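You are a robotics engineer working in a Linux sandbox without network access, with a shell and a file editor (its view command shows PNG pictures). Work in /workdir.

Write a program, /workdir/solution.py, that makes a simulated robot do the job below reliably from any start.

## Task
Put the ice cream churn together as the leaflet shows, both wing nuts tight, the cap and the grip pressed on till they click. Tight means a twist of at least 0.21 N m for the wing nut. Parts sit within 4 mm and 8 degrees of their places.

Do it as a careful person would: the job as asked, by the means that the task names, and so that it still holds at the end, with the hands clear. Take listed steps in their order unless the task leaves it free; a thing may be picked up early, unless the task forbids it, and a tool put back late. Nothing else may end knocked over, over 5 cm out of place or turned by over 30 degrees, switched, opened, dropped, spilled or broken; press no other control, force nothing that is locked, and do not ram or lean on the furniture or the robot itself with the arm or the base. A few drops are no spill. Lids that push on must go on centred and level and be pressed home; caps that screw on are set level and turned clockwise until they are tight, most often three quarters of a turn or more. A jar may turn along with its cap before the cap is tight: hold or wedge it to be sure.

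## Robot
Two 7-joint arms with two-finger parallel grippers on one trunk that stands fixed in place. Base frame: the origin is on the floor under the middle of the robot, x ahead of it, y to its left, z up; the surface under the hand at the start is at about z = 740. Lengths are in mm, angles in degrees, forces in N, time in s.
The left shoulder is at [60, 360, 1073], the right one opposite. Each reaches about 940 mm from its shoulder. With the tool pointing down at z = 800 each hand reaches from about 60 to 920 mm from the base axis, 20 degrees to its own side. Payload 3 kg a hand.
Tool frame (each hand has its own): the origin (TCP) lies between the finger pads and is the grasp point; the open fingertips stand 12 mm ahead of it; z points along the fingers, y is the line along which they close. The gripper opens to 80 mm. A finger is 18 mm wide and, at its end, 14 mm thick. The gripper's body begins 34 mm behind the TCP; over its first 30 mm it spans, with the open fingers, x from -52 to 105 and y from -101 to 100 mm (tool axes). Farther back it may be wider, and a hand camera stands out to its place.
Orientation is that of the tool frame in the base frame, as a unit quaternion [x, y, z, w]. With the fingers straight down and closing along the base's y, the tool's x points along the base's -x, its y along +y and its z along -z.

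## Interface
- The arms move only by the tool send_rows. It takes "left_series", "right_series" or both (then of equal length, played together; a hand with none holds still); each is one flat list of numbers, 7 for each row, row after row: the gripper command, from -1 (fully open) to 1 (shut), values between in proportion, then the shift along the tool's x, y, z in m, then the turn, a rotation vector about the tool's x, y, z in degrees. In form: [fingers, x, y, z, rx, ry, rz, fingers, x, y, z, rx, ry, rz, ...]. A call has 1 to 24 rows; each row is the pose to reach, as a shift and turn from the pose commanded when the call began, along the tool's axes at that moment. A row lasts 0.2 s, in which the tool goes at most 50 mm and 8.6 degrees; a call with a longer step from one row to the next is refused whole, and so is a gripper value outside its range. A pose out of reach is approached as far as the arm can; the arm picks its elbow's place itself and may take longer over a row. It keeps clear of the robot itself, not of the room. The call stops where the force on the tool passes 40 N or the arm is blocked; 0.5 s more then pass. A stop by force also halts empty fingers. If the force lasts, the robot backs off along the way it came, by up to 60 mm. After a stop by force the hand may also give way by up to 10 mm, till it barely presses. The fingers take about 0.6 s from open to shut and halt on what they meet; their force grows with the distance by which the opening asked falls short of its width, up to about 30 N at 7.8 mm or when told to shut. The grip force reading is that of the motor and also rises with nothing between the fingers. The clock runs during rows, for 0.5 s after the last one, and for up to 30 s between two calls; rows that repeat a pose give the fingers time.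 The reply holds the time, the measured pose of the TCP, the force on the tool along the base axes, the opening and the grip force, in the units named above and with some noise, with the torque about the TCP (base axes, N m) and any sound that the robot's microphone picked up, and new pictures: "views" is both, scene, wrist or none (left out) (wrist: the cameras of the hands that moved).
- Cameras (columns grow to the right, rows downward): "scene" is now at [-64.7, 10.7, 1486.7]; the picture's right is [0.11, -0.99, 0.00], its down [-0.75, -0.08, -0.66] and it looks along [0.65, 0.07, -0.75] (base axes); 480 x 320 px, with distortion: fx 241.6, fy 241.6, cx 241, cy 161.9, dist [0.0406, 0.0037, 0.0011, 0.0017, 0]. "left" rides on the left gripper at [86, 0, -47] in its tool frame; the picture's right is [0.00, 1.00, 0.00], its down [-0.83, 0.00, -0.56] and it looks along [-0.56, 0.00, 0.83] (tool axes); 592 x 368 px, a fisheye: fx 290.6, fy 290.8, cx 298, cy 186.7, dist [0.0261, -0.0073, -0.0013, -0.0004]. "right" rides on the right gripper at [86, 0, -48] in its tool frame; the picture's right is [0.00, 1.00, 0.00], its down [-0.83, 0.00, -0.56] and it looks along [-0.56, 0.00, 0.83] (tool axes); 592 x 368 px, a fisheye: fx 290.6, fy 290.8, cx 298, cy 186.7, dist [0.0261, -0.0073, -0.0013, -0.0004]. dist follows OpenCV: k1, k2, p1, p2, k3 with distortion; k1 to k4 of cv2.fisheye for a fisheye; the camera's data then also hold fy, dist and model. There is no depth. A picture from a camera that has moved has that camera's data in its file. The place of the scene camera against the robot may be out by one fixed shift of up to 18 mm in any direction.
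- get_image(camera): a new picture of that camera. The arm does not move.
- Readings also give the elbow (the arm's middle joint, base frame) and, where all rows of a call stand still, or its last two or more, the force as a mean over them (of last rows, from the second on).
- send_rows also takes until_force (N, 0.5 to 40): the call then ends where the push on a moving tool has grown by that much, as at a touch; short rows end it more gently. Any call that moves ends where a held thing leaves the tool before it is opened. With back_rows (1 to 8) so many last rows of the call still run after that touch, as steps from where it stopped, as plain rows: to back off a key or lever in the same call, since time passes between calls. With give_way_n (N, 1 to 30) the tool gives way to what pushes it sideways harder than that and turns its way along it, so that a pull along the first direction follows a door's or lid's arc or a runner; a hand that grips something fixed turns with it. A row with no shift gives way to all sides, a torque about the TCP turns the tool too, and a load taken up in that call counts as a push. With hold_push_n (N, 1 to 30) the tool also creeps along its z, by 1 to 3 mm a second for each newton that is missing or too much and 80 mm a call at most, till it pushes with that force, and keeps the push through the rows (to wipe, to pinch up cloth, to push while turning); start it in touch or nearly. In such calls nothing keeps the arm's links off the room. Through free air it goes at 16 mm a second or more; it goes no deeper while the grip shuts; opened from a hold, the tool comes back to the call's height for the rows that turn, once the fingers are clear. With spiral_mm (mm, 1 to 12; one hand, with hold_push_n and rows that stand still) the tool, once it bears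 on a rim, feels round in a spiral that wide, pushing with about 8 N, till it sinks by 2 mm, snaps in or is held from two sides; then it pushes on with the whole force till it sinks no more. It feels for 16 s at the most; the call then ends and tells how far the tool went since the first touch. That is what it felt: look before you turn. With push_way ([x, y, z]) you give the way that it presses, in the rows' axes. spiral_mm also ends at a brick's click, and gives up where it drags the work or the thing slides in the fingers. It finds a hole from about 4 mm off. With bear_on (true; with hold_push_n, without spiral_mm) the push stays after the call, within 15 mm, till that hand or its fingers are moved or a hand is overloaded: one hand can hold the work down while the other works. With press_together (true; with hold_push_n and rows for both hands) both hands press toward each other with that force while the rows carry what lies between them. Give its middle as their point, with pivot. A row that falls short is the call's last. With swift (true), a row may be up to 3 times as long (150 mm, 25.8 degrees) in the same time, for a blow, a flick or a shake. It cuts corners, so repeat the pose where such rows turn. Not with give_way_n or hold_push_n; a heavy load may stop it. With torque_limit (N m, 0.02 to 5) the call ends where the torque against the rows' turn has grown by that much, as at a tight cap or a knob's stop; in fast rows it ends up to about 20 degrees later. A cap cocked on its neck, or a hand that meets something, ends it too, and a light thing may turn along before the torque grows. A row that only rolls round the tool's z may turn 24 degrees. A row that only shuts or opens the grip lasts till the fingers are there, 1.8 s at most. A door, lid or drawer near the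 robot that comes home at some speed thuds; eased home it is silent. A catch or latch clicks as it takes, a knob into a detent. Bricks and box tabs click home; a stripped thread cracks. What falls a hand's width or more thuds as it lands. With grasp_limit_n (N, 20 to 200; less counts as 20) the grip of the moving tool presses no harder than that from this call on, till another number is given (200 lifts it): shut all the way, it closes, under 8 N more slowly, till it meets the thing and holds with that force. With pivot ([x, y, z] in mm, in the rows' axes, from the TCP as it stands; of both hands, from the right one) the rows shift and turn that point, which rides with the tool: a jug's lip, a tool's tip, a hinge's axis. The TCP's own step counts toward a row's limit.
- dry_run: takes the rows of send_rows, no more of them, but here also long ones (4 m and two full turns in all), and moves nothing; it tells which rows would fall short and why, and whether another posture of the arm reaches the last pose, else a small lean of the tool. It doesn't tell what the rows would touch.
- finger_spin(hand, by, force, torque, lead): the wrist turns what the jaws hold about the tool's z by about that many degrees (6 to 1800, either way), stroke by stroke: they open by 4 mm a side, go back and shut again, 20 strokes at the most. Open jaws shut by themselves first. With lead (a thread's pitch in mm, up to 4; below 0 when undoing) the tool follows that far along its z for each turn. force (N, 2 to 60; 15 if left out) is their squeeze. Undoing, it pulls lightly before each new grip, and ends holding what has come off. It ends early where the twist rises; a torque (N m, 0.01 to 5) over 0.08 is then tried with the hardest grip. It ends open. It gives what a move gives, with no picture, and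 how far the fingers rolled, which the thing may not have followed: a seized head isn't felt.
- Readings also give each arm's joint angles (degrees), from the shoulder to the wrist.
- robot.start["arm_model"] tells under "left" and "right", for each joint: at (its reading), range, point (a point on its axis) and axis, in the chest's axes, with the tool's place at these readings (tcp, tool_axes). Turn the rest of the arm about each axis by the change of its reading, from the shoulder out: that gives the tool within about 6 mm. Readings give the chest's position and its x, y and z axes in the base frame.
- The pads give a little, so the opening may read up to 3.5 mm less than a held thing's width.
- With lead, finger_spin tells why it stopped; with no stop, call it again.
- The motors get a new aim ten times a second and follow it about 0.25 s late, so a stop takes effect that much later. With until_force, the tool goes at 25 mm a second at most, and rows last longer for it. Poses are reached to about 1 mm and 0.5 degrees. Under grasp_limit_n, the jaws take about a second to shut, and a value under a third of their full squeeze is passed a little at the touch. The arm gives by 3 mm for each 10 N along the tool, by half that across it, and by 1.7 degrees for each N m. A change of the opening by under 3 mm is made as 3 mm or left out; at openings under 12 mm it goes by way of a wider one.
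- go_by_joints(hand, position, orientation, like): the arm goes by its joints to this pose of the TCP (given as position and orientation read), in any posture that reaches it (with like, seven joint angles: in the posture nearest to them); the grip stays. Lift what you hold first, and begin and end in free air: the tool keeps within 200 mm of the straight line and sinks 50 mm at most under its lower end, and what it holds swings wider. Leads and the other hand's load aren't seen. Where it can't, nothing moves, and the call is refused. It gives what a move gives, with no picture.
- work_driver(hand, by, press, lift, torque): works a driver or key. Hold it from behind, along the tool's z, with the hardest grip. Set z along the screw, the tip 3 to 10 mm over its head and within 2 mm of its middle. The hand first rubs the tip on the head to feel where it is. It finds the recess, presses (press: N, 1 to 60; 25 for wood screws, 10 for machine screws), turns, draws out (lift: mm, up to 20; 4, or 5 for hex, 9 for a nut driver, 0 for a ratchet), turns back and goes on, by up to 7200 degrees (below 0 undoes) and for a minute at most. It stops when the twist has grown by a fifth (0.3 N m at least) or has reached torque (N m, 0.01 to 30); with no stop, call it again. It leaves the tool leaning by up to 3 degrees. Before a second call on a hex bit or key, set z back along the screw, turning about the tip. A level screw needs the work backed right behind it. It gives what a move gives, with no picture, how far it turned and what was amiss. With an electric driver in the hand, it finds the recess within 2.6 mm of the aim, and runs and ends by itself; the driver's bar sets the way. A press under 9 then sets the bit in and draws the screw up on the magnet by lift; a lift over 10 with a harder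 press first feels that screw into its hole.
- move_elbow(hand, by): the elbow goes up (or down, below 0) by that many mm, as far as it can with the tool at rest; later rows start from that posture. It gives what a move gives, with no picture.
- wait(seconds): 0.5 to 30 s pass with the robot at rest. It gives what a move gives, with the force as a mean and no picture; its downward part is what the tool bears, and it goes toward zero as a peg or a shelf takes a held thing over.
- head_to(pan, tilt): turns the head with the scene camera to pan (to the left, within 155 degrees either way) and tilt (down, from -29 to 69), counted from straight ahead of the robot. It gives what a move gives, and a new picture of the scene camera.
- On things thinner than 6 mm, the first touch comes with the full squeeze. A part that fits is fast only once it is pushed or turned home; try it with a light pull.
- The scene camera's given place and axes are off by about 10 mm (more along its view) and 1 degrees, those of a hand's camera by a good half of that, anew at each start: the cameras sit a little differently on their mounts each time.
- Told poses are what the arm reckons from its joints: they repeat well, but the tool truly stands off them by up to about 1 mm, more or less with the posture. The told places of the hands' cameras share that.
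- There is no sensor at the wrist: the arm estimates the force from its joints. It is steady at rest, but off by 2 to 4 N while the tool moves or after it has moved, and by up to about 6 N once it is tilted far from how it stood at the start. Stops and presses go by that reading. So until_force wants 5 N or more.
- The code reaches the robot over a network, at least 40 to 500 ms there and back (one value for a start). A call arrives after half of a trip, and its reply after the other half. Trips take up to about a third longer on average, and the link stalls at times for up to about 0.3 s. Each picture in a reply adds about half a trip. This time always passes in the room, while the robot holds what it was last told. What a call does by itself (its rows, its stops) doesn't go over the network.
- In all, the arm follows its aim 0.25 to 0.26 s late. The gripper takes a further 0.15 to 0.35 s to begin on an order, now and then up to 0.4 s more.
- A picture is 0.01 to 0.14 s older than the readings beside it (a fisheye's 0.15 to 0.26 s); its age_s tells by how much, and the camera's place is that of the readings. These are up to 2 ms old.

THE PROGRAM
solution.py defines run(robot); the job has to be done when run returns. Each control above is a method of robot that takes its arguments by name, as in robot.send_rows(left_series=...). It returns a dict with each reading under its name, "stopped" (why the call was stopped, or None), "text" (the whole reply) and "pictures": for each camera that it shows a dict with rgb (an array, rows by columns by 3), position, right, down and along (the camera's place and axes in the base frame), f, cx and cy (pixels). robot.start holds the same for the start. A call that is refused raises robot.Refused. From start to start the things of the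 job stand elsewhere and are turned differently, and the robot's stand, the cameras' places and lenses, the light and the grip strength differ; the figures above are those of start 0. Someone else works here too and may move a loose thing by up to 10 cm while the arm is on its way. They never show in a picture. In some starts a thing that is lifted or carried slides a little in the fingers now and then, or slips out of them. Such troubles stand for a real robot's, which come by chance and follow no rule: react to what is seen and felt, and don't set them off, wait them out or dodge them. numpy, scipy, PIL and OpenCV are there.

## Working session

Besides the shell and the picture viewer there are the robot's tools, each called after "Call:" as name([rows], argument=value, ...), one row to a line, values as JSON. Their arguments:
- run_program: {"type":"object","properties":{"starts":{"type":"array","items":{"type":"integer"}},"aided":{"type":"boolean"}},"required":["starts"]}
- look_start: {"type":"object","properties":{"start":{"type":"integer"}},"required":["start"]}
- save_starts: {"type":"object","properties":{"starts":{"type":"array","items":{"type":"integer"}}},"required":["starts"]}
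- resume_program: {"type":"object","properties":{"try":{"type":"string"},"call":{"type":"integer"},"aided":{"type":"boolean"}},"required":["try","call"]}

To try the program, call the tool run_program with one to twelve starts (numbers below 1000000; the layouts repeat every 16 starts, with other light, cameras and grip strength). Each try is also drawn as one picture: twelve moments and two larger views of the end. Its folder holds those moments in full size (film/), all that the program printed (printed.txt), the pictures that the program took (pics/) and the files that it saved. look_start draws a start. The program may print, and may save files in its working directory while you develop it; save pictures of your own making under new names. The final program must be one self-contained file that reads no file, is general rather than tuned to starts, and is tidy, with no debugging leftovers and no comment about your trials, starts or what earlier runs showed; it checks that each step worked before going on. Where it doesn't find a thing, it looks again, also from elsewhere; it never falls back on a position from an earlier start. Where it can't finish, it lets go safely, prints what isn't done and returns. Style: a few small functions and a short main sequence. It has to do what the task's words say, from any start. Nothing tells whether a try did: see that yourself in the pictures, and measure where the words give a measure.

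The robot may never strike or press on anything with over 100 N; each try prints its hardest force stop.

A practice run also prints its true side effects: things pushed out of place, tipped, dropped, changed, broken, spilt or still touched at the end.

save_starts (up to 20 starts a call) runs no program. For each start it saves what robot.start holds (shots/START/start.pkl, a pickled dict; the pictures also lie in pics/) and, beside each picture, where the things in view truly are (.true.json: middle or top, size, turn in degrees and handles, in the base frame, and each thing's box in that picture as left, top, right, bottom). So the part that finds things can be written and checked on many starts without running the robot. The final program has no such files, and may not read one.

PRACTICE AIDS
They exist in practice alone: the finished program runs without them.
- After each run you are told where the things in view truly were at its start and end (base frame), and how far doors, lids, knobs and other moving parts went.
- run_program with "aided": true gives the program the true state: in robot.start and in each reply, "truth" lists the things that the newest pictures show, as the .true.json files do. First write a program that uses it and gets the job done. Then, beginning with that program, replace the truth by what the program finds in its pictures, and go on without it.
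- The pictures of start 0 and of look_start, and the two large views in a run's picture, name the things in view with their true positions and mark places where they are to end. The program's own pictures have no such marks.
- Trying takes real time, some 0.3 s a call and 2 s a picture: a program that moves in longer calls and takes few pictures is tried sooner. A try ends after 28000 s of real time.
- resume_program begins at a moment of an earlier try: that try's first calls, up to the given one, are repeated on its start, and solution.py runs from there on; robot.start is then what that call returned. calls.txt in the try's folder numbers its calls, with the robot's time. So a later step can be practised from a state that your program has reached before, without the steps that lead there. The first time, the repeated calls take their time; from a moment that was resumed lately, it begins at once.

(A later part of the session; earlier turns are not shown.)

```bash
cd /workdir/dev; wc -l src/*.py; cat mk.sh; cat src/a_geometry.py src/b_arm.py
```

```text
  107 src/a_geometry.py
  158 src/b_arm.py
  193 src/c_shapes.py
  230 src/d_vision.py
  102 src/e_find.py
  197 src/f_bench.py
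  178 src/g_plan.py
   80 src/h_look.py
  162 src/i_handle.py
  146 src/j_job.py
  160 src/k_fasten.py
  167 src/l_main.py
 1880 total
#!/bin/bash
cd /workdir/dev; cat src/*.py z_log.py z_tr.py "$@" > ../solution.py; cd /tmp; python3 -c "import sys; sys.path.insert(0,'/workdir'); import solution"; python3 -m pyflakes /workdir/solution.py 2>/dev/null | head
"""Puts the ice cream churn together as its leaflet shows.

Each part is found with the hand cameras, measured by fitting a model of its edges, measured again
in the fingers, and lowered onto a seat that was measured with the same camera.
Lengths are in mm, angles in degrees, forces in N. A pose is a 4 x 4 matrix.
"""
import collections
import contextlib
import heapq
import itertools
import math

import cv2
import numpy as np
from scipy.ndimage import maximum_filter1d
from scipy.spatial.distance import cdist
from scipy.spatial.transform import Rotation

TABLE = 740.0
UP = np.array([0.0, 0.0, 1.0])
ANY_YAW = range(0, 360, 30)


class Failed(Exception):
    """A step did not work."""


# ---------------------------------------------------------------- poses

def pose(x=0.0, y=0.0, z=0.0, yaw=0.0):
    c, s = math.cos(math.radians(yaw)), math.sin(math.radians(yaw))
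    return np.array([[c, -s, 0, x], [s, c, 0, y], [0, 0, 1, z], [0, 0, 0, 1.0]])


def turn(vector):
    """A rotation about the origin, from a rotation vector in degrees."""
    T = np.eye(4)
    T[:3, :3] = cv2.Rodrigues(np.radians(np.asarray(vector, float)))[0]
    return T


def turn_of(T):
    return Rotation.from_matrix(T[:3, :3]).as_rotvec(degrees=True)


def inverse(T):
    out = np.eye(4)
    out[:3, :3] = T[:3, :3].T
    out[:3, 3] = -T[:3, :3].T @ T[:3, 3]
    return out


def apply(T, points):
    return np.asarray(points, float) @ T[:3, :3].T + T[:3, 3]


def raised(T, dz):
    return pose(z=dz) @ T


def tool_at(x, y, z, yaw=0.0, pitch=0.0, roll=0.0):
    """The tool pointing down. At yaw 0 its camera is on the robot's side; pitch lowers the camera, roll one finger."""
    return pose(x, y, z, yaw) @ turn([roll, 0, 0]) @ turn([0, 180 - pitch, 0])


def yaw_pitch(T):
    """The yaw and pitch of a tool pose."""
    yaw = math.degrees(math.atan2(-T[0, 1], T[1, 1]))
    return yaw, math.degrees(math.atan2(T[:3, 2] @ heading(yaw), -T[2, 2]))


def heading(yaw):
    return pose(yaw=yaw)[:3, 0]


def bearing(v):
    return math.degrees(math.atan2(v[1], v[0]))


def wrap(angle, period=360.0):
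    return (angle + period / 2) % period - period / 2


def lean(T):
    """The angle between a pose's z and the vertical."""
    return math.degrees(math.acos(np.clip(T[2, 2], -1, 1)))


def level(T):
    """A pose set upright."""
    return pose(*T[:3, 3], bearing(T[:3, 0]))


def apart(A, B):
    """The horizontal distance between two poses."""
    return float(np.hypot(*(A[:2, 3] - B[:2, 3])))


def alike(A, B, distance=15, angle=20):
    return apart(A, B) < distance and np.trace(A[:3, :3].T @ B[:3, :3]) > 1 + 2 * math.cos(math.radians(angle))


def tipped(tilt, yaw=0.0):
    """An upright thing turned about its z, and then tipped over about the x axis."""
    return turn([tilt, 0, 0]) @ pose(yaw=yaw)


# ---------------------------------------------------------------- the arms

class Chain:
    """The joints of one arm."""

    def __init__(self, start, side):
        model = start["arm_model"][side]
        chest = np.array(start["chest position"])
        self.at = np.array(model["at"])
        self.low, self.high = np.array(model["range"]).T
        self.points = np.array(model["point"]) + chest
        self.axes = np.array([a / np.linalg.norm(a) for a in np.array(model["axis"])])
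        self.tool = np.eye(4)
        self.tool[:3, :3] = Rotation.from_matrix(np.array(model["tool_axes"]).T).as_matrix()
        self.tool[:3, 3] = np.array(model["tcp"]) + chest
        self.shoulder = self.points[0]
        self.sign = 1 if side == "left" else -1

    def forward(self, q):
        """The tool's pose, and each joint's point and axis."""
        R, t = np.eye(3), np.zeros(3)
        points, axes = np.empty((7, 3)), np.empty((7, 3))
        for i, angle in enumerate(np.radians(q - self.at)):
            points[i], axes[i] = R @ self.points[i] + t, R @ self.axes[i]
            R = R @ cv2.Rodrigues(self.axes[i] * angle)[0]
            t = points[i] - R @ self.points[i]
        T = np.eye(4)
        T[:3, :3], T[:3, 3] = R, t
        return T @ self.tool, points, axes

    def twist(self, T):
        """The tool's yaw against the arm's plane, counted the way the last joint can get there."""
        yaw = self.sign * (yaw_pitch(T)[0] - bearing(T[:3, 3] - self.shoulder))
        return wrap(yaw + 45) - 45

    def yaw(self, T):
        return self.sign * self.twist(T) + bearing(T[:3, 3] - self.shoulder)

    def solve(self, T):
        """Joint angles with the elbow up for a tool pose, or None."""
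        azimuth = bearing(T[:3, 3] - self.shoulder)
        q = np.array([-self.sign * azimuth, 25, 0, 110, 0, 45, self.twist(T)])
        middle, half = (self.high + self.low) / 2, (self.high - self.low) / 2
        for _ in range(30):
            now, points, axes = self.forward(q)
            error = np.r_[(T[:3, 3] - now[:3, 3]) / 300, cv2.Rodrigues(T[:3, :3] @ now[:3, :3].T)[0].ravel()]
            size = np.linalg.norm(error)
            if size < 0.003:
                return q
            J = np.r_[np.cross(axes, now[:3, 3] - points).T / 300, axes.T]
            ease = np.maximum(1 - ((q - middle) / half) ** 6, 0.02) * [1, 1, 0.3, 1, 1, 1, 1]
            step = ease * (J.T @ np.linalg.solve((J * ease) @ J.T + 1e-3 * np.eye(6), error * min(1, 0.4 / size)))
            q = np.clip(q + np.degrees(step), self.low, self.high)
        return None

    def slack(self, q):
        """How many degrees the posture keeps from a joint's end, a stretched elbow and a stretched wrist."""
        return float(min((q - self.low).min(), (self.high - q).min(), q[3] - 30, q[5] - 14))

    def balls(self, q):
        """Centres of balls, 52 mm in radius, that cover the wrist and the forearm."""
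        T, points, axes = self.forward(q)
        fore = points[4] + np.linspace(0, 0.7, 5)[:, None] * (points[3] - points[4])
        sides = np.array([[75], [50]]) * axes[5]
        return np.r_[fore, fore[:2] + sides, fore[:2] - sides, apply(T, [[0, 0, -165], [0, 0, -230]])]


class Hand:
    """One arm with its gripper and camera."""

    def __init__(self, robot, side):
        self.robot, self.side = robot, side
        self.chain = Chain(robot.start, side)
        self.mount, self.table_tint = np.zeros(6), None
        self.load, self.grasp, self.planned, self.held_width = None, None, None, 0.0
        self.clicks = 0
        self.read(robot.start)
        self.fingers = float(np.clip(1 - self.width / 40, -1, 1))

    def read(self, reply):
        self.reply = reply
        self.pose = np.eye(4)
        self.pose[:3, :3] = Rotation.from_quat(reply[self.side + "_orientation"]).as_matrix()
        self.pose[:3, 3] = reply[self.side + "_position"]
        self.force = np.array(reply[self.side + "_contact_force"], float)
        self.width = reply[self.side + "_grip_width"]
        self.joints = np.array(reply[self.side + "_joint angles"], float)
        self.torque = np.array(reply[self.side + "_torque"], float)
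        for line in reply["text"].splitlines():
            if line.startswith("heard"):
                self.clicks += line.count("snap") + line.count("click") - line.count("pop")
        if self.load and ("left the tool" in (reply["stopped"] or "") or self.width < max(self.held_width - 6, 1)):
            part, self.load = self.load, None
            part.lose()
            raise Failed(f"the {part.name} slipped out of the fingers")
        if self.load:
            self.load.pose = self.pose @ self.grasp

    def call(self, control, **arguments):
        """Works one of the robot's controls. Returns why it stopped, or None."""
        try:
            self.read(getattr(self.robot, control)(**arguments))
        except self.robot.Refused as refusal:
            raise Failed(f"the {self.side} arm refused a move: {refusal}") from None
        return self.reply["stopped"]

    def hold(self, part, grasp):
        """Notes what is in the fingers, and its pose in the tool frame."""
        self.load, self.grasp, self.held_width = part, grasp, self.width
        if part:
            part.pose = self.pose @ grasp

    def series(self, poses):
        rows = []
        for T in poses:
            step = inverse(self.pose) @ T
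            rows += [self.fingers, *(step[:3, 3] / 1000), *turn_of(step)]
        return {self.side + "_series": [float(v) for v in rows]}

    def send(self, poses, **options):
        """One call with a row for each pose. Returns why it stopped, or None."""
        return self.call("send_rows", **self.series(poses), **options)

    def follow(self, waypoints, step=40.0, angle=7.5, **options):
        """Goes through the waypoints in straight lines. Returns why it stopped, or None."""
        while waypoints:
            rows = []
            for A, B in zip([self.pose] + waypoints[:-1], waypoints):
                shift, rotation = B[:3, 3] - A[:3, 3], turn_of(inverse(A) @ B)
                n = math.ceil(max(np.linalg.norm(shift) / step, np.linalg.norm(rotation) / angle, 0.1) - 0.01)
                rows += [pose(*(shift * k / n)) @ A @ turn(rotation * k / n) for k in range(1, n + 1)]
            count = min(24, int(170 / angle))
            stopped = self.send(rows[:count], **options)
            if stopped:
                return stopped
            waypoints = rows[count:]
        return None

    def move(self, T, **options):
        return self.follow([T], **options)

    def unwind(self, T):
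        """Goes to a pose by the joints, into the plain posture with the elbow up."""
        self.call("go_by_joints", hand=self.side, position=T[:3, 3].tolist(), like=self.chain.solve(T).tolist(),
                  orientation=Rotation.from_matrix(T[:3, :3]).as_quat().tolist())

    def open(self, width=80.0):
        self.fingers = 1 - width / 40
        self.send([self.pose])

    def shut(self):
        self.open(0.0)

    def look(self):
        self.send([self.pose], views="wrist")
        return View(self.reply["pictures"][self.side], self)
```

```bash
cd /workdir/dev; cat src/f_bench.py src/g_plan.py
```

```text
# ---------------------------------------------------------------- the parts, and keeping clear of them

WRIST = np.array([[(-52, -52, -85), (52, 52, 90)]])

ROUGH = 60.0

Hold = collections.namedtuple("Hold", "point way width cost", defaults=[0.0])


class Part:
    """One thing of the job.

    Each hold is a point for the pads, the way they close there and the width between them; a ROUGH
    one only serves to move the part about. bite is how far the pads reach below that point. rests are
    the ways in which the part is laid out on a table, tumbles those in which it may lie after a fall.
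    """

    def __init__(self, name, shape, holds, bite, rests=(np.eye(4),), tumbles=()):
        self.name, self.shape, self.holds, self.bite = name, shape, holds, bite
        self.rests, self.tumbles = list(rests), list(tumbles)
        self.pose, self.fitted, self.fell, self.misses = None, False, False, []

    def ways(self):
        """The ways in which the part may now lie on the table."""
        return self.rests + self.tumbles * self.fell

    def lose(self):
        self.pose, self.fitted, self.fell = None, False, True


def across(z, width, yaws=range(0, 360, 15), cost=0.0, x=0.0):
    return [Hold(np.array([x, 0, z]), heading(yaw), width, cost) for yaw in yaws]


def by_wall(radius, z, width, yaws=range(0, 360, 15)):
    return [Hold(radius * heading(yaw) + z * UP, way * heading(yaw), width) for yaw in yaws for way in (1, -1)]


def gripper_boxes(width):
    """The gripper as boxes in the tool frame, each given by two corners; the fingertips come first."""
    finger = np.array([[(-9, 0, -6), (9, 14, 12)], [(-10, 8, -15), (10, 21, -6)], [(-10, 10, -34), (10, 28, -15)]])
    pair = np.sort(np.stack([(finger + [0, width / 2, 0]) * [1, side, 1] for side in (1, -1)], 1), axis=2)
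    return np.r_[pair.reshape(-1, 2, 3), [[(-22, -101, -110), (22, 101, -34)], [(-52, -17, -83), (-22, 17, -44)],
                                          [(22, -15, -100), (93, 15, -42)], [(93, -15, -100), (111, 15, -55)]]]


def gap(T, boxes, points):
    """The least distance from boxes that ride on a pose to the points."""
    near = apply(inverse(T), points[abs(points - T[:3, 3]).max(1) < 200])
    beyond = np.maximum(boxes[:, None, 0] - near, near - boxes[:, None, 1]).clip(0)
    return math.sqrt((beyond ** 2).sum(2).min(initial=3600))


def lowest(T, boxes):
    """The height of each box's lowest corner."""
    return T[2, 3] + (boxes * T[2, :3]).min(1).sum(1)


class Bench:
    """What is known about the table and the things on it."""

    def __init__(self, robot):
        self.robot, self.hands = robot, [Hand(robot, "left"), Hand(robot, "right")]
        lying, over = tipped(90), tipped(180)
        self.tub = Part("tub", TUB, by_wall(76.8, 115.5, 9.5, [*range(30, 151, 15), *range(210, 331, 15)]), 9)
        self.can = Part("can", CAN, by_wall(38.5, 97, 3), 9, tumbles=[lying])
        self.dasher = Part("dasher", DASHER, across(151, 8, range(0, 360, 90)) + across(130, 12, range(45, 360, 90), ROUGH), 7,
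                           tumbles=[tipped(90, 45)])
        self.lid = Part("lid", LID, across(21.5, 26) + across(2, 72, cost=ROUGH), 4, tumbles=[over])
        self.yoke = Part("yoke", YOKE, [hold for x in (0, -20, 20) for hold in across(8.5, 44, (90, 270), 2 * abs(x), x)], 4)
        self.nuts = [Part("wing nut", NUT, across(15, 33, (0, 180)), 6, [tipped(100), tipped(0)]) for _ in range(2)]
        self.bush = Part("bush", BUSH, across(16.5, 32), 3.5, tumbles=[over, tipped(63)])
        self.crank = Part("crank", CRANK, across(14, 26, (90, 270)) + across(14, 26, (60, 120, 240, 300), 30)
                          + across(19, 26, (0, 180), ROUGH) + across(29, 8, ANY_YAW, ROUGH, CRANK_PIN), 5,
                          tumbles=[tipped(90, -4), tipped(90, 184), tipped(161, 90)])
        self.cap = Part("cap", CAP, across(8, 20), 5, tumbles=[lying, tipped(135), over])
        self.grip = Part("grip", GRIP, across(28, 25), 9, [lying, tipped(0)], [over])
        self.parts = [self.tub, self.lid, self.yoke, self.crank, self.can, *self.nuts, self.grip, self.bush, self.dasher, self.cap]
        self.top, self.walls = np.ones(GRID.shape[:2], bool), np.zeros((0, 3))

    def map_table(self, views):
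        """Finds the free table top. What bounds it at the back is a wall; the widest of that, the leaflet, leans back."""
        top = table_top(views, self.tub.pose).astype(np.uint8)
        reach = np.min([np.linalg.norm(GRID[..., :2] - hand.chain.shoulder[:2], axis=2) for hand in self.hands], axis=0)
        self.top = (cv2.erode(top, np.ones((9, 9)), borderValue=0) > 0) & (reach < 950)
        foot = GRID[(top > cv2.erode(top, np.ones((3, 3)))) & (GRID[..., 0] > 650)][::2]
        standing = (top == 0) & (abs(GRID[..., 0] - 830) < 180) & (abs(GRID[..., 1]) < 560)
        slope = np.zeros(len(foot))
        for _, y, width, _ in cv2.connectedComponentsWithStats(standing.astype(np.uint8))[2][1:, [1, 0, 2, 3]]:
            if width * CELL > 300:
                slope[abs(foot[:, 1] - GRID[0, y + width // 2, 1]) < width * CELL / 2 + 10] = math.tan(math.radians(24))
        self.walls = np.concatenate([foot + np.outer(slope, [z, 0, 0]) + (TABLE + z) * UP for z in range(0, 281, 14)])

    def move_churn(self, T):
        """Notes a new pose for the tub, and so for all that is fitted to it."""
        motion, self.tub.pose = T @ inverse(self.tub.pose), T
        for part in self.parts:
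            if part.fitted:
                part.pose = motion @ part.pose

    def clicks(self):
        """How many snap fits were heard to take, less those heard to spring off."""
        return sum(hand.clicks for hand in self.hands)

    def others(self, *parts):
        """The shapes and poses of all that is known, but for these parts and those in a hand."""
        parts = [*parts, *(hand.load for hand in self.hands)]
        return [(p.shape, p.pose) for p in self.parts if p.pose is not None and p not in parts]

    def obstacles(self, *parts):
        return np.concatenate([self.walls] + [apply(T, shape.bulk) for shape, T in self.others(*parts)])


def posture(hand, T, points):
    """The arm's leeway at a tool pose: degrees from its limits or steps of 2 mm from the points, whichever is less."""
    if np.linalg.norm(apply(T, [0, 0, -250]) - hand.chain.shoulder) > 860:
        return 0.0
    q = hand.chain.solve(T)
    return 0.0 if q is None else min(hand.chain.slack(q), cdist(hand.chain.balls(q), points).min(initial=200) / 2 - 26)


def backed(T, distance):
    """A tool pose drawn back along the fingers."""
    return T @ pose(z=-distance)


def route(hand, goal, points):
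    """Waypoints up, round the shoulder and down to a goal, above all that is in the way. A load stays low."""
    shoulder, far = hand.chain.shoulder, apart(hand.pose, goal) > 80
    ends = np.array([[np.hypot(*(T[:2, 3] - shoulder[:2])), bearing(T[:3, 3] - shoulder), hand.chain.yaw(T), yaw_pitch(T)[1],
                      math.degrees(math.asin(T[2, 1]))] for T in (hand.pose, goal)])
    count = 1 + math.ceil(max(apart(hand.pose, goal) / 30, abs(ends[1, 2:] - ends[0, 2:]).max() / 14, 1))
    path = [tool_at(*(shoulder + radius * heading(azimuth))[:2], min(hand.pose[2, 3], goal[2, 3]), *angles)
            for radius, azimuth, *angles in np.linspace(*ends, count)]
    bodies = [(np.eye(4), gripper_boxes(max(hand.width, 40 - 40 * hand.fingers))), (pose(z=-200), WRIST)]
    if hand.load:
        bodies.append((hand.grasp, np.array([[hand.load.shape.low, hand.load.shape.high]])))

    def rise(T):
        under = min(lowest(T @ at, boxes).min() for at, boxes in bodies)
        rises = np.arange(0, max(1040 - under, 1), 10)
        blocked = [dz for dz in rises if under + dz < TABLE + 10
                   or min(gap(raised(T, dz) @ at, boxes, points) for at, boxes in bodies) < 14]
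        least = max(blocked, default=-10) + 10
        wished = (TABLE + 25 if hand.load else 940) - under if far else 0
        choices = sorted(rises[rises >= least][::2], key=lambda dz: abs(dz - wished))
        return next((dz for dz in choices if posture(hand, raised(T, dz), points) > 10), least)

    rises = maximum_filter1d([rise(T) for T in path], 3)
    if not hand.load:
        rises = np.maximum(rises, np.linspace(hand.pose[2, 3], goal[2, 3], count) - path[0][2, 3])
    rises = np.minimum(np.maximum.accumulate(rises), np.maximum.accumulate(rises[::-1])[::-1])
    return [raised(T, dz) for T, dz in zip(path, rises)] + [goal]


def travel(bench, hand, goal):
    """Takes a hand to a pose, with the other one out of its way."""
    for other in bench.hands:
        if other is not hand:
            park(bench, other)
    travel_alone(bench, hand, goal)


def travel_alone(bench, hand, goal):
    for _ in range(2):
        stopped = hand.follow(route(hand, goal, bench.obstacles()), step=20 if hand.load else 40)
        if stopped:
            break
        if np.linalg.norm(hand.pose[:3, 3] - goal[:3, 3]) < 5 and hand.joints[5] > 0:
            return
        hand.move(raised(hand.pose, 1100 - hand.pose[2, 3]))
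        hand.unwind(parked(hand))
    raise Failed(f"the {hand.side} hand did not arrive ({stopped})")


def parked(hand):
    return tool_at(350, hand.chain.sign * 510, 1100)


def park(bench, hand):
    """Takes a hand out of the way, and there brings its elbow up again."""
    if apart(hand.pose, parked(hand)) > 20:
        travel_alone(bench, hand, parked(hand))
        if abs(hand.joints[2]) > 25:
            hand.unwind(parked(hand))


def handiest(bench, poses):
    """The hand and the one of these tool poses that leave enough leeway and take the least moving."""
    points = bench.obstacles()

    def merit(option):
        hand, T = option
        return min(posture(hand, T, points), 25) - apart(hand.pose, T) / 200 - abs(hand.chain.yaw(T) - hand.chain.yaw(hand.pose)) / 60
    return max(itertools.product(bench.hands, poses), key=merit)


# ---------------------------------------------------------------- choosing hand, grasp and place

PITCHES = (0, 10, -10, 15, -15, 20, -20, 30, -30, -38, -45, -55, -65)
HOVER = 100.0

Transfer = collections.namedtuple("Transfer", "cost hand tool hold goal")


def opening(width):
    """How far the fingers open round a thing of this width."""
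    return min(width + 13, 80)


def rough_holds(shape, at):
    """Holds across the middle of a small part in every level direction."""
    for yaw in range(0, 360, 20):
        way = at[:3, :3].T @ heading(yaw)
        reach = (shape.points - shape.middle) @ way
        middle = shape.middle + way * (reach.max() + reach.min()) / 2
        yield Hold(middle, way, np.ptp(reach), ROUGH + 100 * (1 - abs(way).max()))


def off_table(T, width):
    under = lowest(T, gripper_boxes(opening(width))) - TABLE
    return under[:2].min() > 0.5 and under[2:].min() > 3.5


def grasps(part, at):
    """The tool poses that hold a part that stands at a pose, each with its hold."""
    tumbled = lean(at) > 30 and part.shape.radius < 30
    for hold in [*part.holds, *(rough_holds(part.shape, at) if tumbled else ())]:
        point, way = apply(at, hold.point), at[:3, :3] @ hold.way
        for pitch in PITCHES if abs(way[2]) < 0.13 else ():
            corner = np.array([9 * np.sign(pitch), 0, 9])
            T = tool_at(*point, bearing(way) - 90, pitch)
            share = 1 - min(part.bite, point[2] - TABLE - 1) / -(T[2, :3] @ corner)
            T = T @ pose(*-(3 * UP + max(share, 0) * corner))
            if off_table(T, hold.width):
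                yield T, hold


def awkwardness(hand, T):
    """A rough cost of a tool pose: it is best upright, with the wrist near the middle of its turn."""
    return 1.5 * abs(yaw_pitch(T)[1]) + abs(hand.chain.twist(T) + 20) / 8


def free_spots(bench, part, hands):
    """Places on the table with room around them, the handiest for these hands first."""
    cells = GRID[::6, ::6][bench.top[::6, ::6] & (GRID[::6, ::6, 0] > 400) & (abs(GRID[::6, ::6, 1]) < 480)]
    room = cdist(cells[:, :2], bench.obstacles(part)[::3, :2]).min(1)
    reach = cdist(cells[:, :2], [hand.chain.shoulder[:2] for hand in hands])
    aside = abs(cells[:, 1:2] - [hand.chain.shoulder[1] for hand in hands]) / reach
    score = np.minimum(room, 170) - 0.8 * np.maximum(abs(reach - 670) - 60, 0).max(1)
    score[(room < part.shape.radius + 35) | (aside.max(1) > 0.75)] = -math.inf
    for _ in range(3):
        if np.isfinite(score.max()):
            spot = cells[score.argmax()]
            score[np.linalg.norm(cells - spot, axis=1) < 90] = -math.inf
            yield spot


def settled(T):
    """Where a part comes to rest when it is let go on the table."""
    return T if lean(T) > 30 else pose(*T[:2, 3], TABLE, bearing(T[:3, 0]))


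class Planner:
    """Plans transfers of one part while all else stands still."""

    def __init__(self, bench, part):
        self.hands, self.part, self.points, self.risks = bench.hands, part, bench.obstacles(part), {}
        shared = list(free_spots(bench, part, bench.hands))
        self.spots = {hand: [*free_spots(bench, part, [hand]), *shared] for hand in bench.hands}

    def risk(self, hand, poses, width, margin):
        """A cost for coming near things or the arm's limits on the way to the first of the poses."""
        key = (hand.side, np.round(poses[0], 2).tobytes(), len(poses))
        if key not in self.risks:
            self.risks[key], boxes, rooms = math.inf, gripper_boxes(opening(width)), []
            for T in poses:
                rooms.append(gap(T, boxes, self.points))
                if rooms[-1] < max(margin / 2, 1):
                    return math.inf
            slack = posture(hand, poses[0], self.points)
            slack = slack if slack < 3 else min(slack, posture(hand, poses[-1], self.points))
            if slack >= 3:
                lacks = np.array([5 * margin - min(rooms), margin - min(rooms), 30 - slack, 9 - slack])
                self.risks[key] = float(lacks.clip(0) @ [3, 40, 2, 20])
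        return self.risks[key]

    def pickup(self, hand, at, tool, width):
        """The risk of bringing the open fingers round the part."""
        poses = [backed(tool, distance) for distance in (0, 12, 25, 50, 75, HOVER)]
        if any(gap(T, gripper_boxes(opening(width)), self.part.shape.bulk) < 1.5 for T in poses[:4]):
            return math.inf
        missed = sum(alike(at @ tool, T) for T in self.part.misses)
        return self.risk(hand, [at @ T for T in poses], width, 4.0) + 150 * missed

    def can_take(self):
        at = self.part.pose
        return any(self.pickup(hand, at, inverse(at) @ T, hold.width) < 80
                   for (T, hold), hand in itertools.product(grasps(self.part, at), self.hands))

    def transfers(self, at, goals, rise, margin):
        """Transfers from a pose down onto one of goals(hand, tool, hold) from that high above it, the best first."""
        queue, order = [], itertools.count()

        def add(transfer, cost, checked):
            if cost < math.inf:
                heapq.heappush(queue, (transfer.cost + cost, next(order), checked, transfer._replace(cost=transfer.cost + cost)))

        for (T, hold), hand in itertools.product(grasps(self.part, at), self.hands):
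            add(Transfer(hold.cost, hand, inverse(at) @ T, hold, None), awkwardness(hand, T), False)
        while queue:
            *_, checked, transfer = heapq.heappop(queue)
            _, hand, tool, hold, goal = transfer
            if checked:
                yield transfer
            elif goal is not None:
                add(transfer, self.risk(hand, [raised(goal @ tool, dz) for dz in (0, 20, 50, rise)], hold.width, margin), True)
            elif next(goals(hand, tool, hold), None) is not None:
                risk = self.pickup(hand, at, tool, hold.width)
                for goal in goals(hand, tool, hold) if risk < math.inf else ():
                    add(transfer._replace(goal=goal), risk + awkwardness(hand, goal @ tool) + min(lean(goal), 30) ** 2 / 5, False)

    def onto(self, at, seats, rise, steepest):
        """Transfers of the upright part onto one of the seats."""
        def goals(hand, tool, hold):
            return (seat for seat in seats if hold.cost < ROUGH and abs(yaw_pitch(seat @ tool)[1]) < steepest)
        return self.transfers(at, goals, rise, 1.0) if lean(at) < 30 else iter(())

    def aside(self, at, turns=(0,), most=181):
        """Transfers to a free spot that tip the part by one of the turns, so that it leans by less than most."""
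        def goals(hand, tool, hold):
            pitch = yaw_pitch(at @ tool)[1]
            for T in (tool_at(0, 0, 0, 0, pitch + angle) @ inverse(tool) for angle in turns):
                if lean(T) < most:
                    T = resting(self.part.shape, T)
                    for spot, yaw in itertools.product(self.spots[hand], ANY_YAW) if off_table(T @ tool, hold.width) else ():
                        yield pose(*spot[:2], 0, yaw) @ T
        return self.transfers(at, goals, 40, 4.0)

    def righting(self, at):
        """Transfers that stand a lying part up, or lay one down that is upside down."""
        turns = np.outer([1, -1], min(lean(at), 105) - np.array([0, 10, 20, 30])).ravel()
        return self.aside(at, turns, 23 if lean(at) < 110 else lean(at) - 65)

    def leading(self, transfers, followers):
        """The least cost of one of these transfers with the best of followers(pose) after it, and that transfer."""
        tried, options = [], [(math.inf, None)]
        for transfer in itertools.islice(transfers, 400):
            T = settled(transfer.goal)
            if transfer.cost > options[0][0] - 20 or len(tried) > 40:
                break
            if not any(alike(self.part.shape.aligned(T, other), other) for other in tried):
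                tried.append(T)
                after = next(followers(T), None)
                options.append((transfer.cost + (after.cost if after else 2000), transfer))
                options.sort(key=lambda option: option[0])
        return options[0]

    def next_move(self, seats, rise, steepest):
        """The next transfer on the part's way to one of the seats (or None), and whether it is the last."""
        def onto(T):
            return self.onto(T, seats, rise, steepest)

        at = self.part.pose
        direct = next(onto(at), None)
        if lean(at) < 30:
            cost, transfer, followers, fair = direct.cost if direct else math.inf, direct, onto, 170
        else:
            (cost, transfer), followers, fair = self.leading(self.righting(at), onto), self.righting, 320
        if cost > fair:
            longer, first = self.leading(self.aside(at), followers)
            transfer = first if longer + 60 < cost else transfer
        return transfer, transfer is not None and transfer is direct
```

```bash
cd /workdir/dev; cat src/h_look.py src/i_handle.py
```

```text
# ---------------------------------------------------------------- looking

LOOKOUTS = [(570, 100, 0), (570, 350, 0)]
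MORE_LOOKOUTS = [(740, 150, -60), (450, 200, -40), (720, 450, -50), (700, 0, 50), (430, 450, 0)]
FOUND = 0.5


def look_from(bench, hand, x, y, z, yaw, pitch):
    """A picture from a pose, or from as near to it as the arm can come."""
    points, inwards = bench.obstacles(), -heading(bearing([x, y, 0] - hand.chain.shoulder))
    poses = (pose(*back * inwards) @ tool_at(x, y, z, yaw, pitch) for back in range(0, 400, 20))
    T = next((T for T in poses if posture(hand, T, points) > 18), None)
    if T is not None:
        travel(bench, hand, T)
    return hand.look()


def look_down(bench, hand, lookouts):
    sign, hand.fingers = hand.chain.sign, -1.0
    return [look_from(bench, hand, x, sign * y, 1100, sign * yaw, -20) for x, y, yaw in lookouts]


def find_tub(bench, hand):
    """Finds the tub, and on it the true place of this hand's camera. Returns the pictures."""
    views = []
    for lookouts in (LOOKOUTS, MORE_LOOKOUTS):
        views += look_down(bench, hand, lookouts)
        for x, y, _ in patches(TUB, pose(z=TABLE), views, GRID[..., 0] > 330, count=1):
            ahead, close = bearing([x, y, 0] - hand.chain.shoulder), []
            for yaw, z, pitch in ((0, 985, 0), (-70, 1000, -5), (70, 1000, -5), (0, 1010, 15), (0, 1000, -20)):
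                at = [x, y, z] - 3 * pitch * heading(ahead + yaw)
                close.append(look_from(bench, hand, *at, ahead + yaw, pitch))
            T = match_colour(TUB, [pose(x, y, TABLE)], close, 48, 12)[0]
            for _ in range(2):
                T, agreed = calibrate(T, close)
                if agreed > 0.52:
                    bench.tub.pose = T
                    return views + close
                hand.mount = np.zeros(6)
    raise Failed("the tub was not found")


def recognise(bench, parts, views):
    """Looks for parts anywhere on the table in these pictures. Returns those that are not in them."""
    for part in parts:
        part.pose = None
    for part in parts:
        merit, T = locate(part.shape, part.ways(), views, bench.top, bench.others(part))
        part.pose = T if merit > FOUND else None
    return [part for part in parts if part.pose is None]


def find(bench, parts, views=()):
    """Finds parts in the pictures at hand, else in new ones from more and more places."""
    missing, views = recognise(bench, parts, views), list(views)
    for lookouts in (LOOKOUTS, MORE_LOOKOUTS):
        if missing:
            views += [view for hand in bench.hands for view in look_down(bench, hand, lookouts)]
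            missing = recognise(bench, missing, views)
    if missing:
        raise Failed(f"the {missing[0].name} was not found")


def find_label(bench, views):
    """Turns the tub's frame so that its label is on the -y side, as in the leaflet."""
    sides = sorted([bench.tub.pose, bench.tub.pose @ pose(yaw=180)], key=lambda T: -T[0, 1])
    for hand in sorted(bench.hands, key=lambda hand: hand.chain.shoulder @ sides[0][:3, 1]):
        if np.ptp([label_shown(T, views) for T in sides]) < 0.004:
            x, y, _ = apply(sides[0], [0, -120, 0])
            views = [*views, look_from(bench, hand, x, y, 980, bearing(sides[0][:3, 1]), 0)]
    bench.tub.pose = max(sides, key=lambda T: label_shown(T, views))


def survey(bench):
    views = [view for hand in bench.hands for view in find_tub(bench, hand)]
    bench.map_table(views)
    find(bench, bench.parts[1:], views)
    find_label(bench, views)




# ---------------------------------------------------------------- taking and setting down

def find_again(bench, part, view):
    """Measures a resting part in a close picture. Returns whether it is still where it was thought to be."""
    before, others = part.pose, bench.others(part)
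    if apply(before, part.shape.points)[:, 2].min() > TABLE + 10:
        T, agreed = snap(part.shape, before, [view], [2, 2, 2, 2, 2, 4], others)
        merit = 1.5 * agreed
    else:
        merit, T = rest_fit(part.shape, before, [view], others)
    if merit < 0.75 or part.fell:
        around = np.linalg.norm(GRID[..., :2] - apply(before, part.shape.middle)[:2], axis=2) < 140
        merit, T = max((merit, T), locate(part.shape, part.ways(), [view], around & bench.top, others), key=lambda item: item[0] + 0.04 * (item[1] is T))
    if merit < FOUND:
        find(bench, [part], [view])
        return False
    part.pose = part.shape.aligned(T, before)
    return alike(part.pose, before, 8, 8)


def approach(bench, part, transfer):
    """Brings the open fingers round a part, measuring it on the way. Returns whether it stayed for that."""
    hand, tool = transfer.hand, transfer.tool
    hand.fingers = 1 - opening(transfer.hold.width) / 40
    travel(bench, hand, backed(part.pose @ tool, HOVER))
    views = [hand.look()]
    if not find_again(bench, part, views[0]):
        return False
    for distance in (45, 0):
        stopped = hand.move(backed(part.pose @ tool, distance), until_force=10)
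        views.append(hand.look())
        T, _ = snap(part.shape, part.pose, views, [2, 2, 0.7, 0, 0, 2], bench.others(part))
        if stopped or snap(part.shape, T, views[-1:], [1.5, 1.5, 1.5, 0, 0, 2], bench.others(part))[1] < 0.22:
            hand.move(backed(hand.pose, HOVER - distance))
            return False
        part.pose = T
    return True


def take(bench, part, transfer):
    """Grasps a part. Returns whether that worked."""
    hand = transfer.hand
    if not approach(bench, part, transfer):
        return False
    x, _, z = (inverse(part.pose @ transfer.tool) @ hand.pose)[:3, 3]
    hand.shut()
    if not -4.5 < hand.width - transfer.hold.width < 4 or hand.width < 1.5:
        hand.open(opening(transfer.hold.width))
        hand.move(backed(hand.pose, HOVER))
        return False
    hand.planned = pose(-x, 0, -z) @ inverse(transfer.tool)
    hand.hold(part, hand.planned)
    return True


def search_load(hand, view, others):
    """The best fit for a held part that has slid and turned between the pads by more than a little."""
    shape, tool = hand.load.shape, hand.pose
    turns = itertools.product(range(-16, 17, 8), range(-24, 25, 8), (-10, 0, 10) if shape.radius > 30 else (0,))
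    poses = match_edges(shape, [tool @ turn(angles) @ hand.grasp for angles in turns], [view], 9, others, plane=tool[:3, ::2].T)
    fits = [snap(shape, T, [view], [3, 2, 3, 5, 6, 5], others, tool) for T in [hand.load.pose, *poses[:8]]]
    return snap(shape, max(fits, key=lambda item: item[1])[0], [view], [3, 2, 3, 5, 6, 5], others, tool)


def measure_load(hand, view, others=()):
    """Measures how the held part sits in the fingers. Returns the share of its edges that agree."""
    part = hand.load
    best = fit(part.shape, part.pose, [view], [0.1, 0.5, 0.1, 0.3, 0.3, 1], others, frame=hand.pose)
    loose = snap(part.shape, part.pose, [view], [3, 0.5, 3, 1, 6, 2], others, hand.pose)
    best = loose if loose[1] > best[1] + 0.06 else best
    far = search_load(hand, view, others)
    best = far if far[1] > best[1] + 0.1 else best
    hand.hold(part, inverse(hand.pose) @ part.shape.aligned(best[0], part.pose))
    return best[1]


def check_load(bench, hand):
    """Measures the held part, and fails if it has slid so far that it has to be taken anew. Returns the picture."""
    view = hand.look()
    measure_load(hand, view, bench.others())
    slid = hand.grasp @ inverse(hand.planned)
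    if np.linalg.norm(slid[:3, 3]) > 6 or np.linalg.norm(turn_of(slid)) > 5:
        raise Failed(f"the {hand.load.name} slid in the fingers")
    return view


def carry_pose(hand, T):
    """The tool pose that puts the held part at T."""
    return T @ inverse(hand.grasp)


def descend(hand, T, height, step=1.0, force=6.0, share=1.0):
    """Takes the held part's foot to a height over a pose without turning it. Returns whether it touched on the way.

    It makes up for that share of the distance by which it is off to the side.
    """
    axes = T[:3, :3] if lean(T) < 5 else np.eye(3)
    shift = axes @ (((T - hand.load.pose)[:3, 3] @ axes + height * UP) * [share, share, 1])
    return bool(hand.move(pose(*shift) @ hand.pose, step=step, until_force=force))


def let_go(hand, rise=40.0):
    """Opens the fingers a little and raises the hand."""
    hand.hold(None, None)
    hand.open(opening(hand.width))
    hand.move(raised(hand.pose, rise))


def set_down(bench, hand, goal):
    """Puts the held part on the table."""
    part = hand.load
    travel(bench, hand, carry_pose(hand, raised(goal, 40)))
    measure_load(hand, hand.look())
    goal = raised(goal, TABLE - apply(goal, part.shape.points)[:, 2].min())
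    hand.move(carry_pose(hand, raised(goal, 6)), until_force=10)
    descend(hand, goal, -1.5, 0.6, 5)
    part.pose = settled(goal)
    let_go(hand)


def put_aside(bench, hand):
    """Puts the held part on the handiest free spot, however it sits in the fingers."""
    part, planner = hand.load, Planner(bench, hand.load)
    goal = resting(part.shape, part.pose if lean(part.pose) > 30 else level(part.pose))

    def cost(T):
        poses = [raised(carry_pose(hand, T), dz) for dz in (0, 20, 50)]
        return min(planner.risk(hand, poses, hand.width, 4.0), 1000) + awkwardness(hand, poses[0]) + apart(T, part.pose) / 10
    set_down(bench, hand, min((pose(*spot[:2], 0, yaw) @ goal for spot in planner.spots[hand] for yaw in ANY_YAW), key=cost))


def in_the_way(bench, part):
    """The nearest loose neighbour of a part that no hand can take, and a transfer that moves it away."""
    loose = [other for other in bench.parts[1:] if other is not part and other.pose is not None and not other.fitted]
    for other in sorted(loose, key=lambda other: apart(other.pose, part.pose)):
        near = apart(other.pose, part.pose) < 110 + other.shape.radius
        transfer = near and next(Planner(bench, other).aside(other.pose), None)
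        if transfer:
            return other, transfer
    part.lose()
    raise Failed(f"the {part.name} is out of reach")


def fetch(bench, part, seats, rise, steepest=90):
    """Gets a part into a hand, held so that it can go onto one of the seats. Returns that transfer."""
    for _ in range(14):
        transfer, last = Planner(bench, part).next_move(seats, rise, steepest)
        moved, transfer = (part, transfer) if transfer else in_the_way(bench, part)
        tool = moved.pose @ transfer.tool
        if not take(bench, moved, transfer):
            moved.misses.append(tool)
            continue
        transfer.hand.move(raised(transfer.hand.pose, 15), step=5)
        measure_load(transfer.hand, transfer.hand.look())
        if last:
            return transfer
        set_down(bench, transfer.hand, transfer.goal)
    raise Failed(f"the {part.name} could not be taken")
```

```bash
cd /workdir/dev; cat src/l_main.py
```

```text
# ---------------------------------------------------------------- the job

Step = collections.namedtuple("Step", "part host x z yaws looks mouth lower fasten", defaults=[None])


def leaflet(bench):
    """The steps in their order.

    A part sits at x and z on its host, turned by one of the yaws. It is looked at from the heights in looks over that
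    seat and enters at mouth; lower takes it on from there, and fasten makes it fast.
    """
    b = bench
    return [Step(b.can, b.tub, 0, 14, ANY_YAW, (170, 90, 22), 12, slide_on),
            Step(b.dasher, b.can, 0, 4, range(0, 360, 90), (166, 136, 112), 102, lower_dasher),
            Step(b.lid, b.dasher, 0, 95, ANY_YAW, (135, 105, 80), 67, lower_lid),
            Step(b.yoke, b.tub, 0, 139.7, (0, 180), (100, 60, 35), 25, slide_on),
            Step(b.nuts[0], b.tub, STUD, 151.7, ANY_YAW, (70, 40, 22), 13.5, start_nut, screw_down),
            Step(b.nuts[1], b.tub, -STUD, 151.7, ANY_YAW, (70, 40, 22), 13.5, start_nut, screw_down),
            Step(b.bush, b.dasher, 0, 121.7, ANY_YAW, (105, 75, 52), 40, slide_on),
            Step(b.crank, b.dasher, 0, 141.7, (0,), (85, 55, 32), 19, lower_crank),
            Step(b.cap, b.dasher, 0, 159.7, ANY_YAW, (70, 40, 19), 9, set_on_bead, press_cap),
            Step(b.grip, b.crank, CRANK_PIN, 8, ANY_YAW, (95, 65, 41), 31, set_on_bead, press_grip)]


def seat_of(step):
    return step.host.pose @ pose(step.x, 0, step.z)


def hemmed_in(bench, steps):
    """How many parts no hand could take once the steps before theirs are done."""
    stood, count = [step.part.pose for step in steps], 0
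    for step in steps:
        count += not Planner(bench, step.part).can_take()
        step.part.pose = seat_of(step)
    for step, T in zip(steps, stood):
        step.part.pose = T
    return count


def roomier_place(bench, steps):
    """The shortest drag of the tub, by the wall in front, after which it keeps the hands from fewer parts, or None."""
    tub, home, count, planner = bench.tub, bench.tub.pose, hemmed_in(bench, steps), Planner(bench, bench.tub)
    shifts = [distance * heading(way) for distance in (40, 80, 120, 170, 220) for way in ANY_YAW if count]
    for shift in sorted(shifts, key=lambda shift: np.linalg.norm(shift) + 0.5 * apart(home @ pose(*shift), pose(560))):
        T = home @ pose(*shift)
        swept = np.concatenate([apply(home @ pose(*share * shift), TUB.bulk[::5]) for share in (0.35, 0.7, 1)])
        if 460 < T[0, 3] < 720 and abs(T[1, 3]) < 330 and cdist(swept, planner.points).min() > 20:
            tub.pose = T
            better, tub.pose = hemmed_in(bench, steps) < count, home
            drag = better and next(planner.transfers(home, lambda *grasp: iter([T]), 40, 4.0), None)
            if drag:
                return drag
    return None


def make_room(bench, steps):
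    """Draws the empty tub aside if it would keep the hands from a part."""
    for _ in range(4):
        drag = roomier_place(bench, steps)
        if drag is None:
            return
        if take(bench, bench.tub, drag):
            drag.hand.move(pose(*(drag.goal - bench.tub.pose)[:2, 3]) @ drag.hand.pose, step=5)
            let_go(drag.hand, HOVER)
            measure_churn(bench, [drag.hand.look()])


def seated(bench, hand, step):
    """Looks whether a part sits in its place, and notes what it sees."""
    part = step.part
    part.fitted = True
    if not (measure_nut(bench, part, hand.look()) if part.shape is NUT else inspect(bench, hand, part)):
        part.lose()
    elif part.shape is not NUT:
        part.pose, seat = part.shape.aligned(part.pose, bench.tub.pose), seat_of(step)
        off = inverse(seat) @ part.pose
        part.fitted = (np.linalg.norm(off[:2, 3]) < 3.5 and -3.5 < off[2, 3] < (4.5 if step.fasten else 2.5)
                       and lean(off) < (7 if step.fasten else 4) and (part is not bench.crank or askew(bench) < 20))
        if part.fitted and part is not bench.crank:
            part.pose = seat if part is bench.yoke else pose(*part.pose[:2, 3], seat[2, 3], bearing(part.pose[:3, 0]))
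    return part.fitted


def place(bench, step):
    """Fetches a part, lowers it onto its seat and lets go. Returns whether it then sits there."""
    part, host = step.part, step.host
    seats = [level(seat_of(step) @ pose(0, 0, 10 * (part is bench.lid), yaw)) for yaw in step.yaws]
    transfer = fetch(bench, part, seats, step.looks[0], 5 if part.shape is NUT else 90)
    hand, seat = transfer.hand, pose(step.x, 0, step.z, bearing(transfer.goal[:3, 0]) - bearing(host.pose[:3, 0]))
    for _ in range(3):
        at = sight(bench, hand, host, seat, step.looks)
        steer(hand, at, step.mouth)
        if step.lower(bench, hand, at):
            break
        hand.move(raised(hand.pose, step.looks[0] - height(hand, at)), step=10)
    else:
        raise Failed(f"the {part.name} did not go on")
    part.fitted = True
    let_go(hand, 0 if part.shape is NUT else 60)
    if part.shape is NUT:
        return True
    part.pose = host.pose @ seat
    if not seated(bench, hand, step) and part is bench.lid and part.pose is not None:
        shake_lid(bench, hand)
        seated(bench, hand, step)
    return part.fitted


def look_for(bench, step):
    """Finds a part that has fallen: on its seat, or else on the table."""
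    x, y, z = seat_of(step)[:3, 3]
    hand = min(bench.hands, key=lambda hand: abs(hand.chain.shoulder[1] - y))
    hand.fingers = -1.0
    look_from(bench, hand, x, y, max(z + 110, 975), bearing([x, y, 0] - hand.chain.shoulder), 0)
    step.part.pose = raised(seat_of(step), 9 * (step.part.shape is NUT))
    if not seated(bench, hand, step):
        stood = step.part.pose
        try:
            find(bench, [step.part])
        except Failed:
            step.part.pose = stood
            raise


def free_hands(bench):
    for hand in bench.hands:
        if hand.load:
            put_aside(bench, hand)


def install(bench, step):
    """Puts a part in its place and makes it fast. After a mishap it takes stock and tries again."""
    trouble = Failed(f"the {step.part.name} does not sit in its place")
    for _ in range(8):
        try:
            free_hands(bench)
            if step.part.pose is None:
                look_for(bench, step)
            if step.part.fitted or place(bench, step):
                return step.fasten and step.fasten(bench, step.part)
        except Failed as mishap:
            trouble = mishap
    raise trouble


def withdraw(bench):
    """Puts down what the hands hold, and takes them clear."""
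    for hand in bench.hands:
        with contextlib.suppress(Failed):
            free_hands(bench)
        with contextlib.suppress(Failed):
            let_go(hand, 0)
            park(bench, hand)


def run(robot):
    bench = Bench(robot)
    steps = leaflet(bench)
    try:
        survey(bench)
        make_room(bench, steps)
        while steps:
            install(bench, steps[0])
            steps.pop(0)
    except Failed as trouble:
        print(f"Stopped: {trouble}. Not done:", ", ".join(step.part.name for step in steps))
    withdraw(bench)
```

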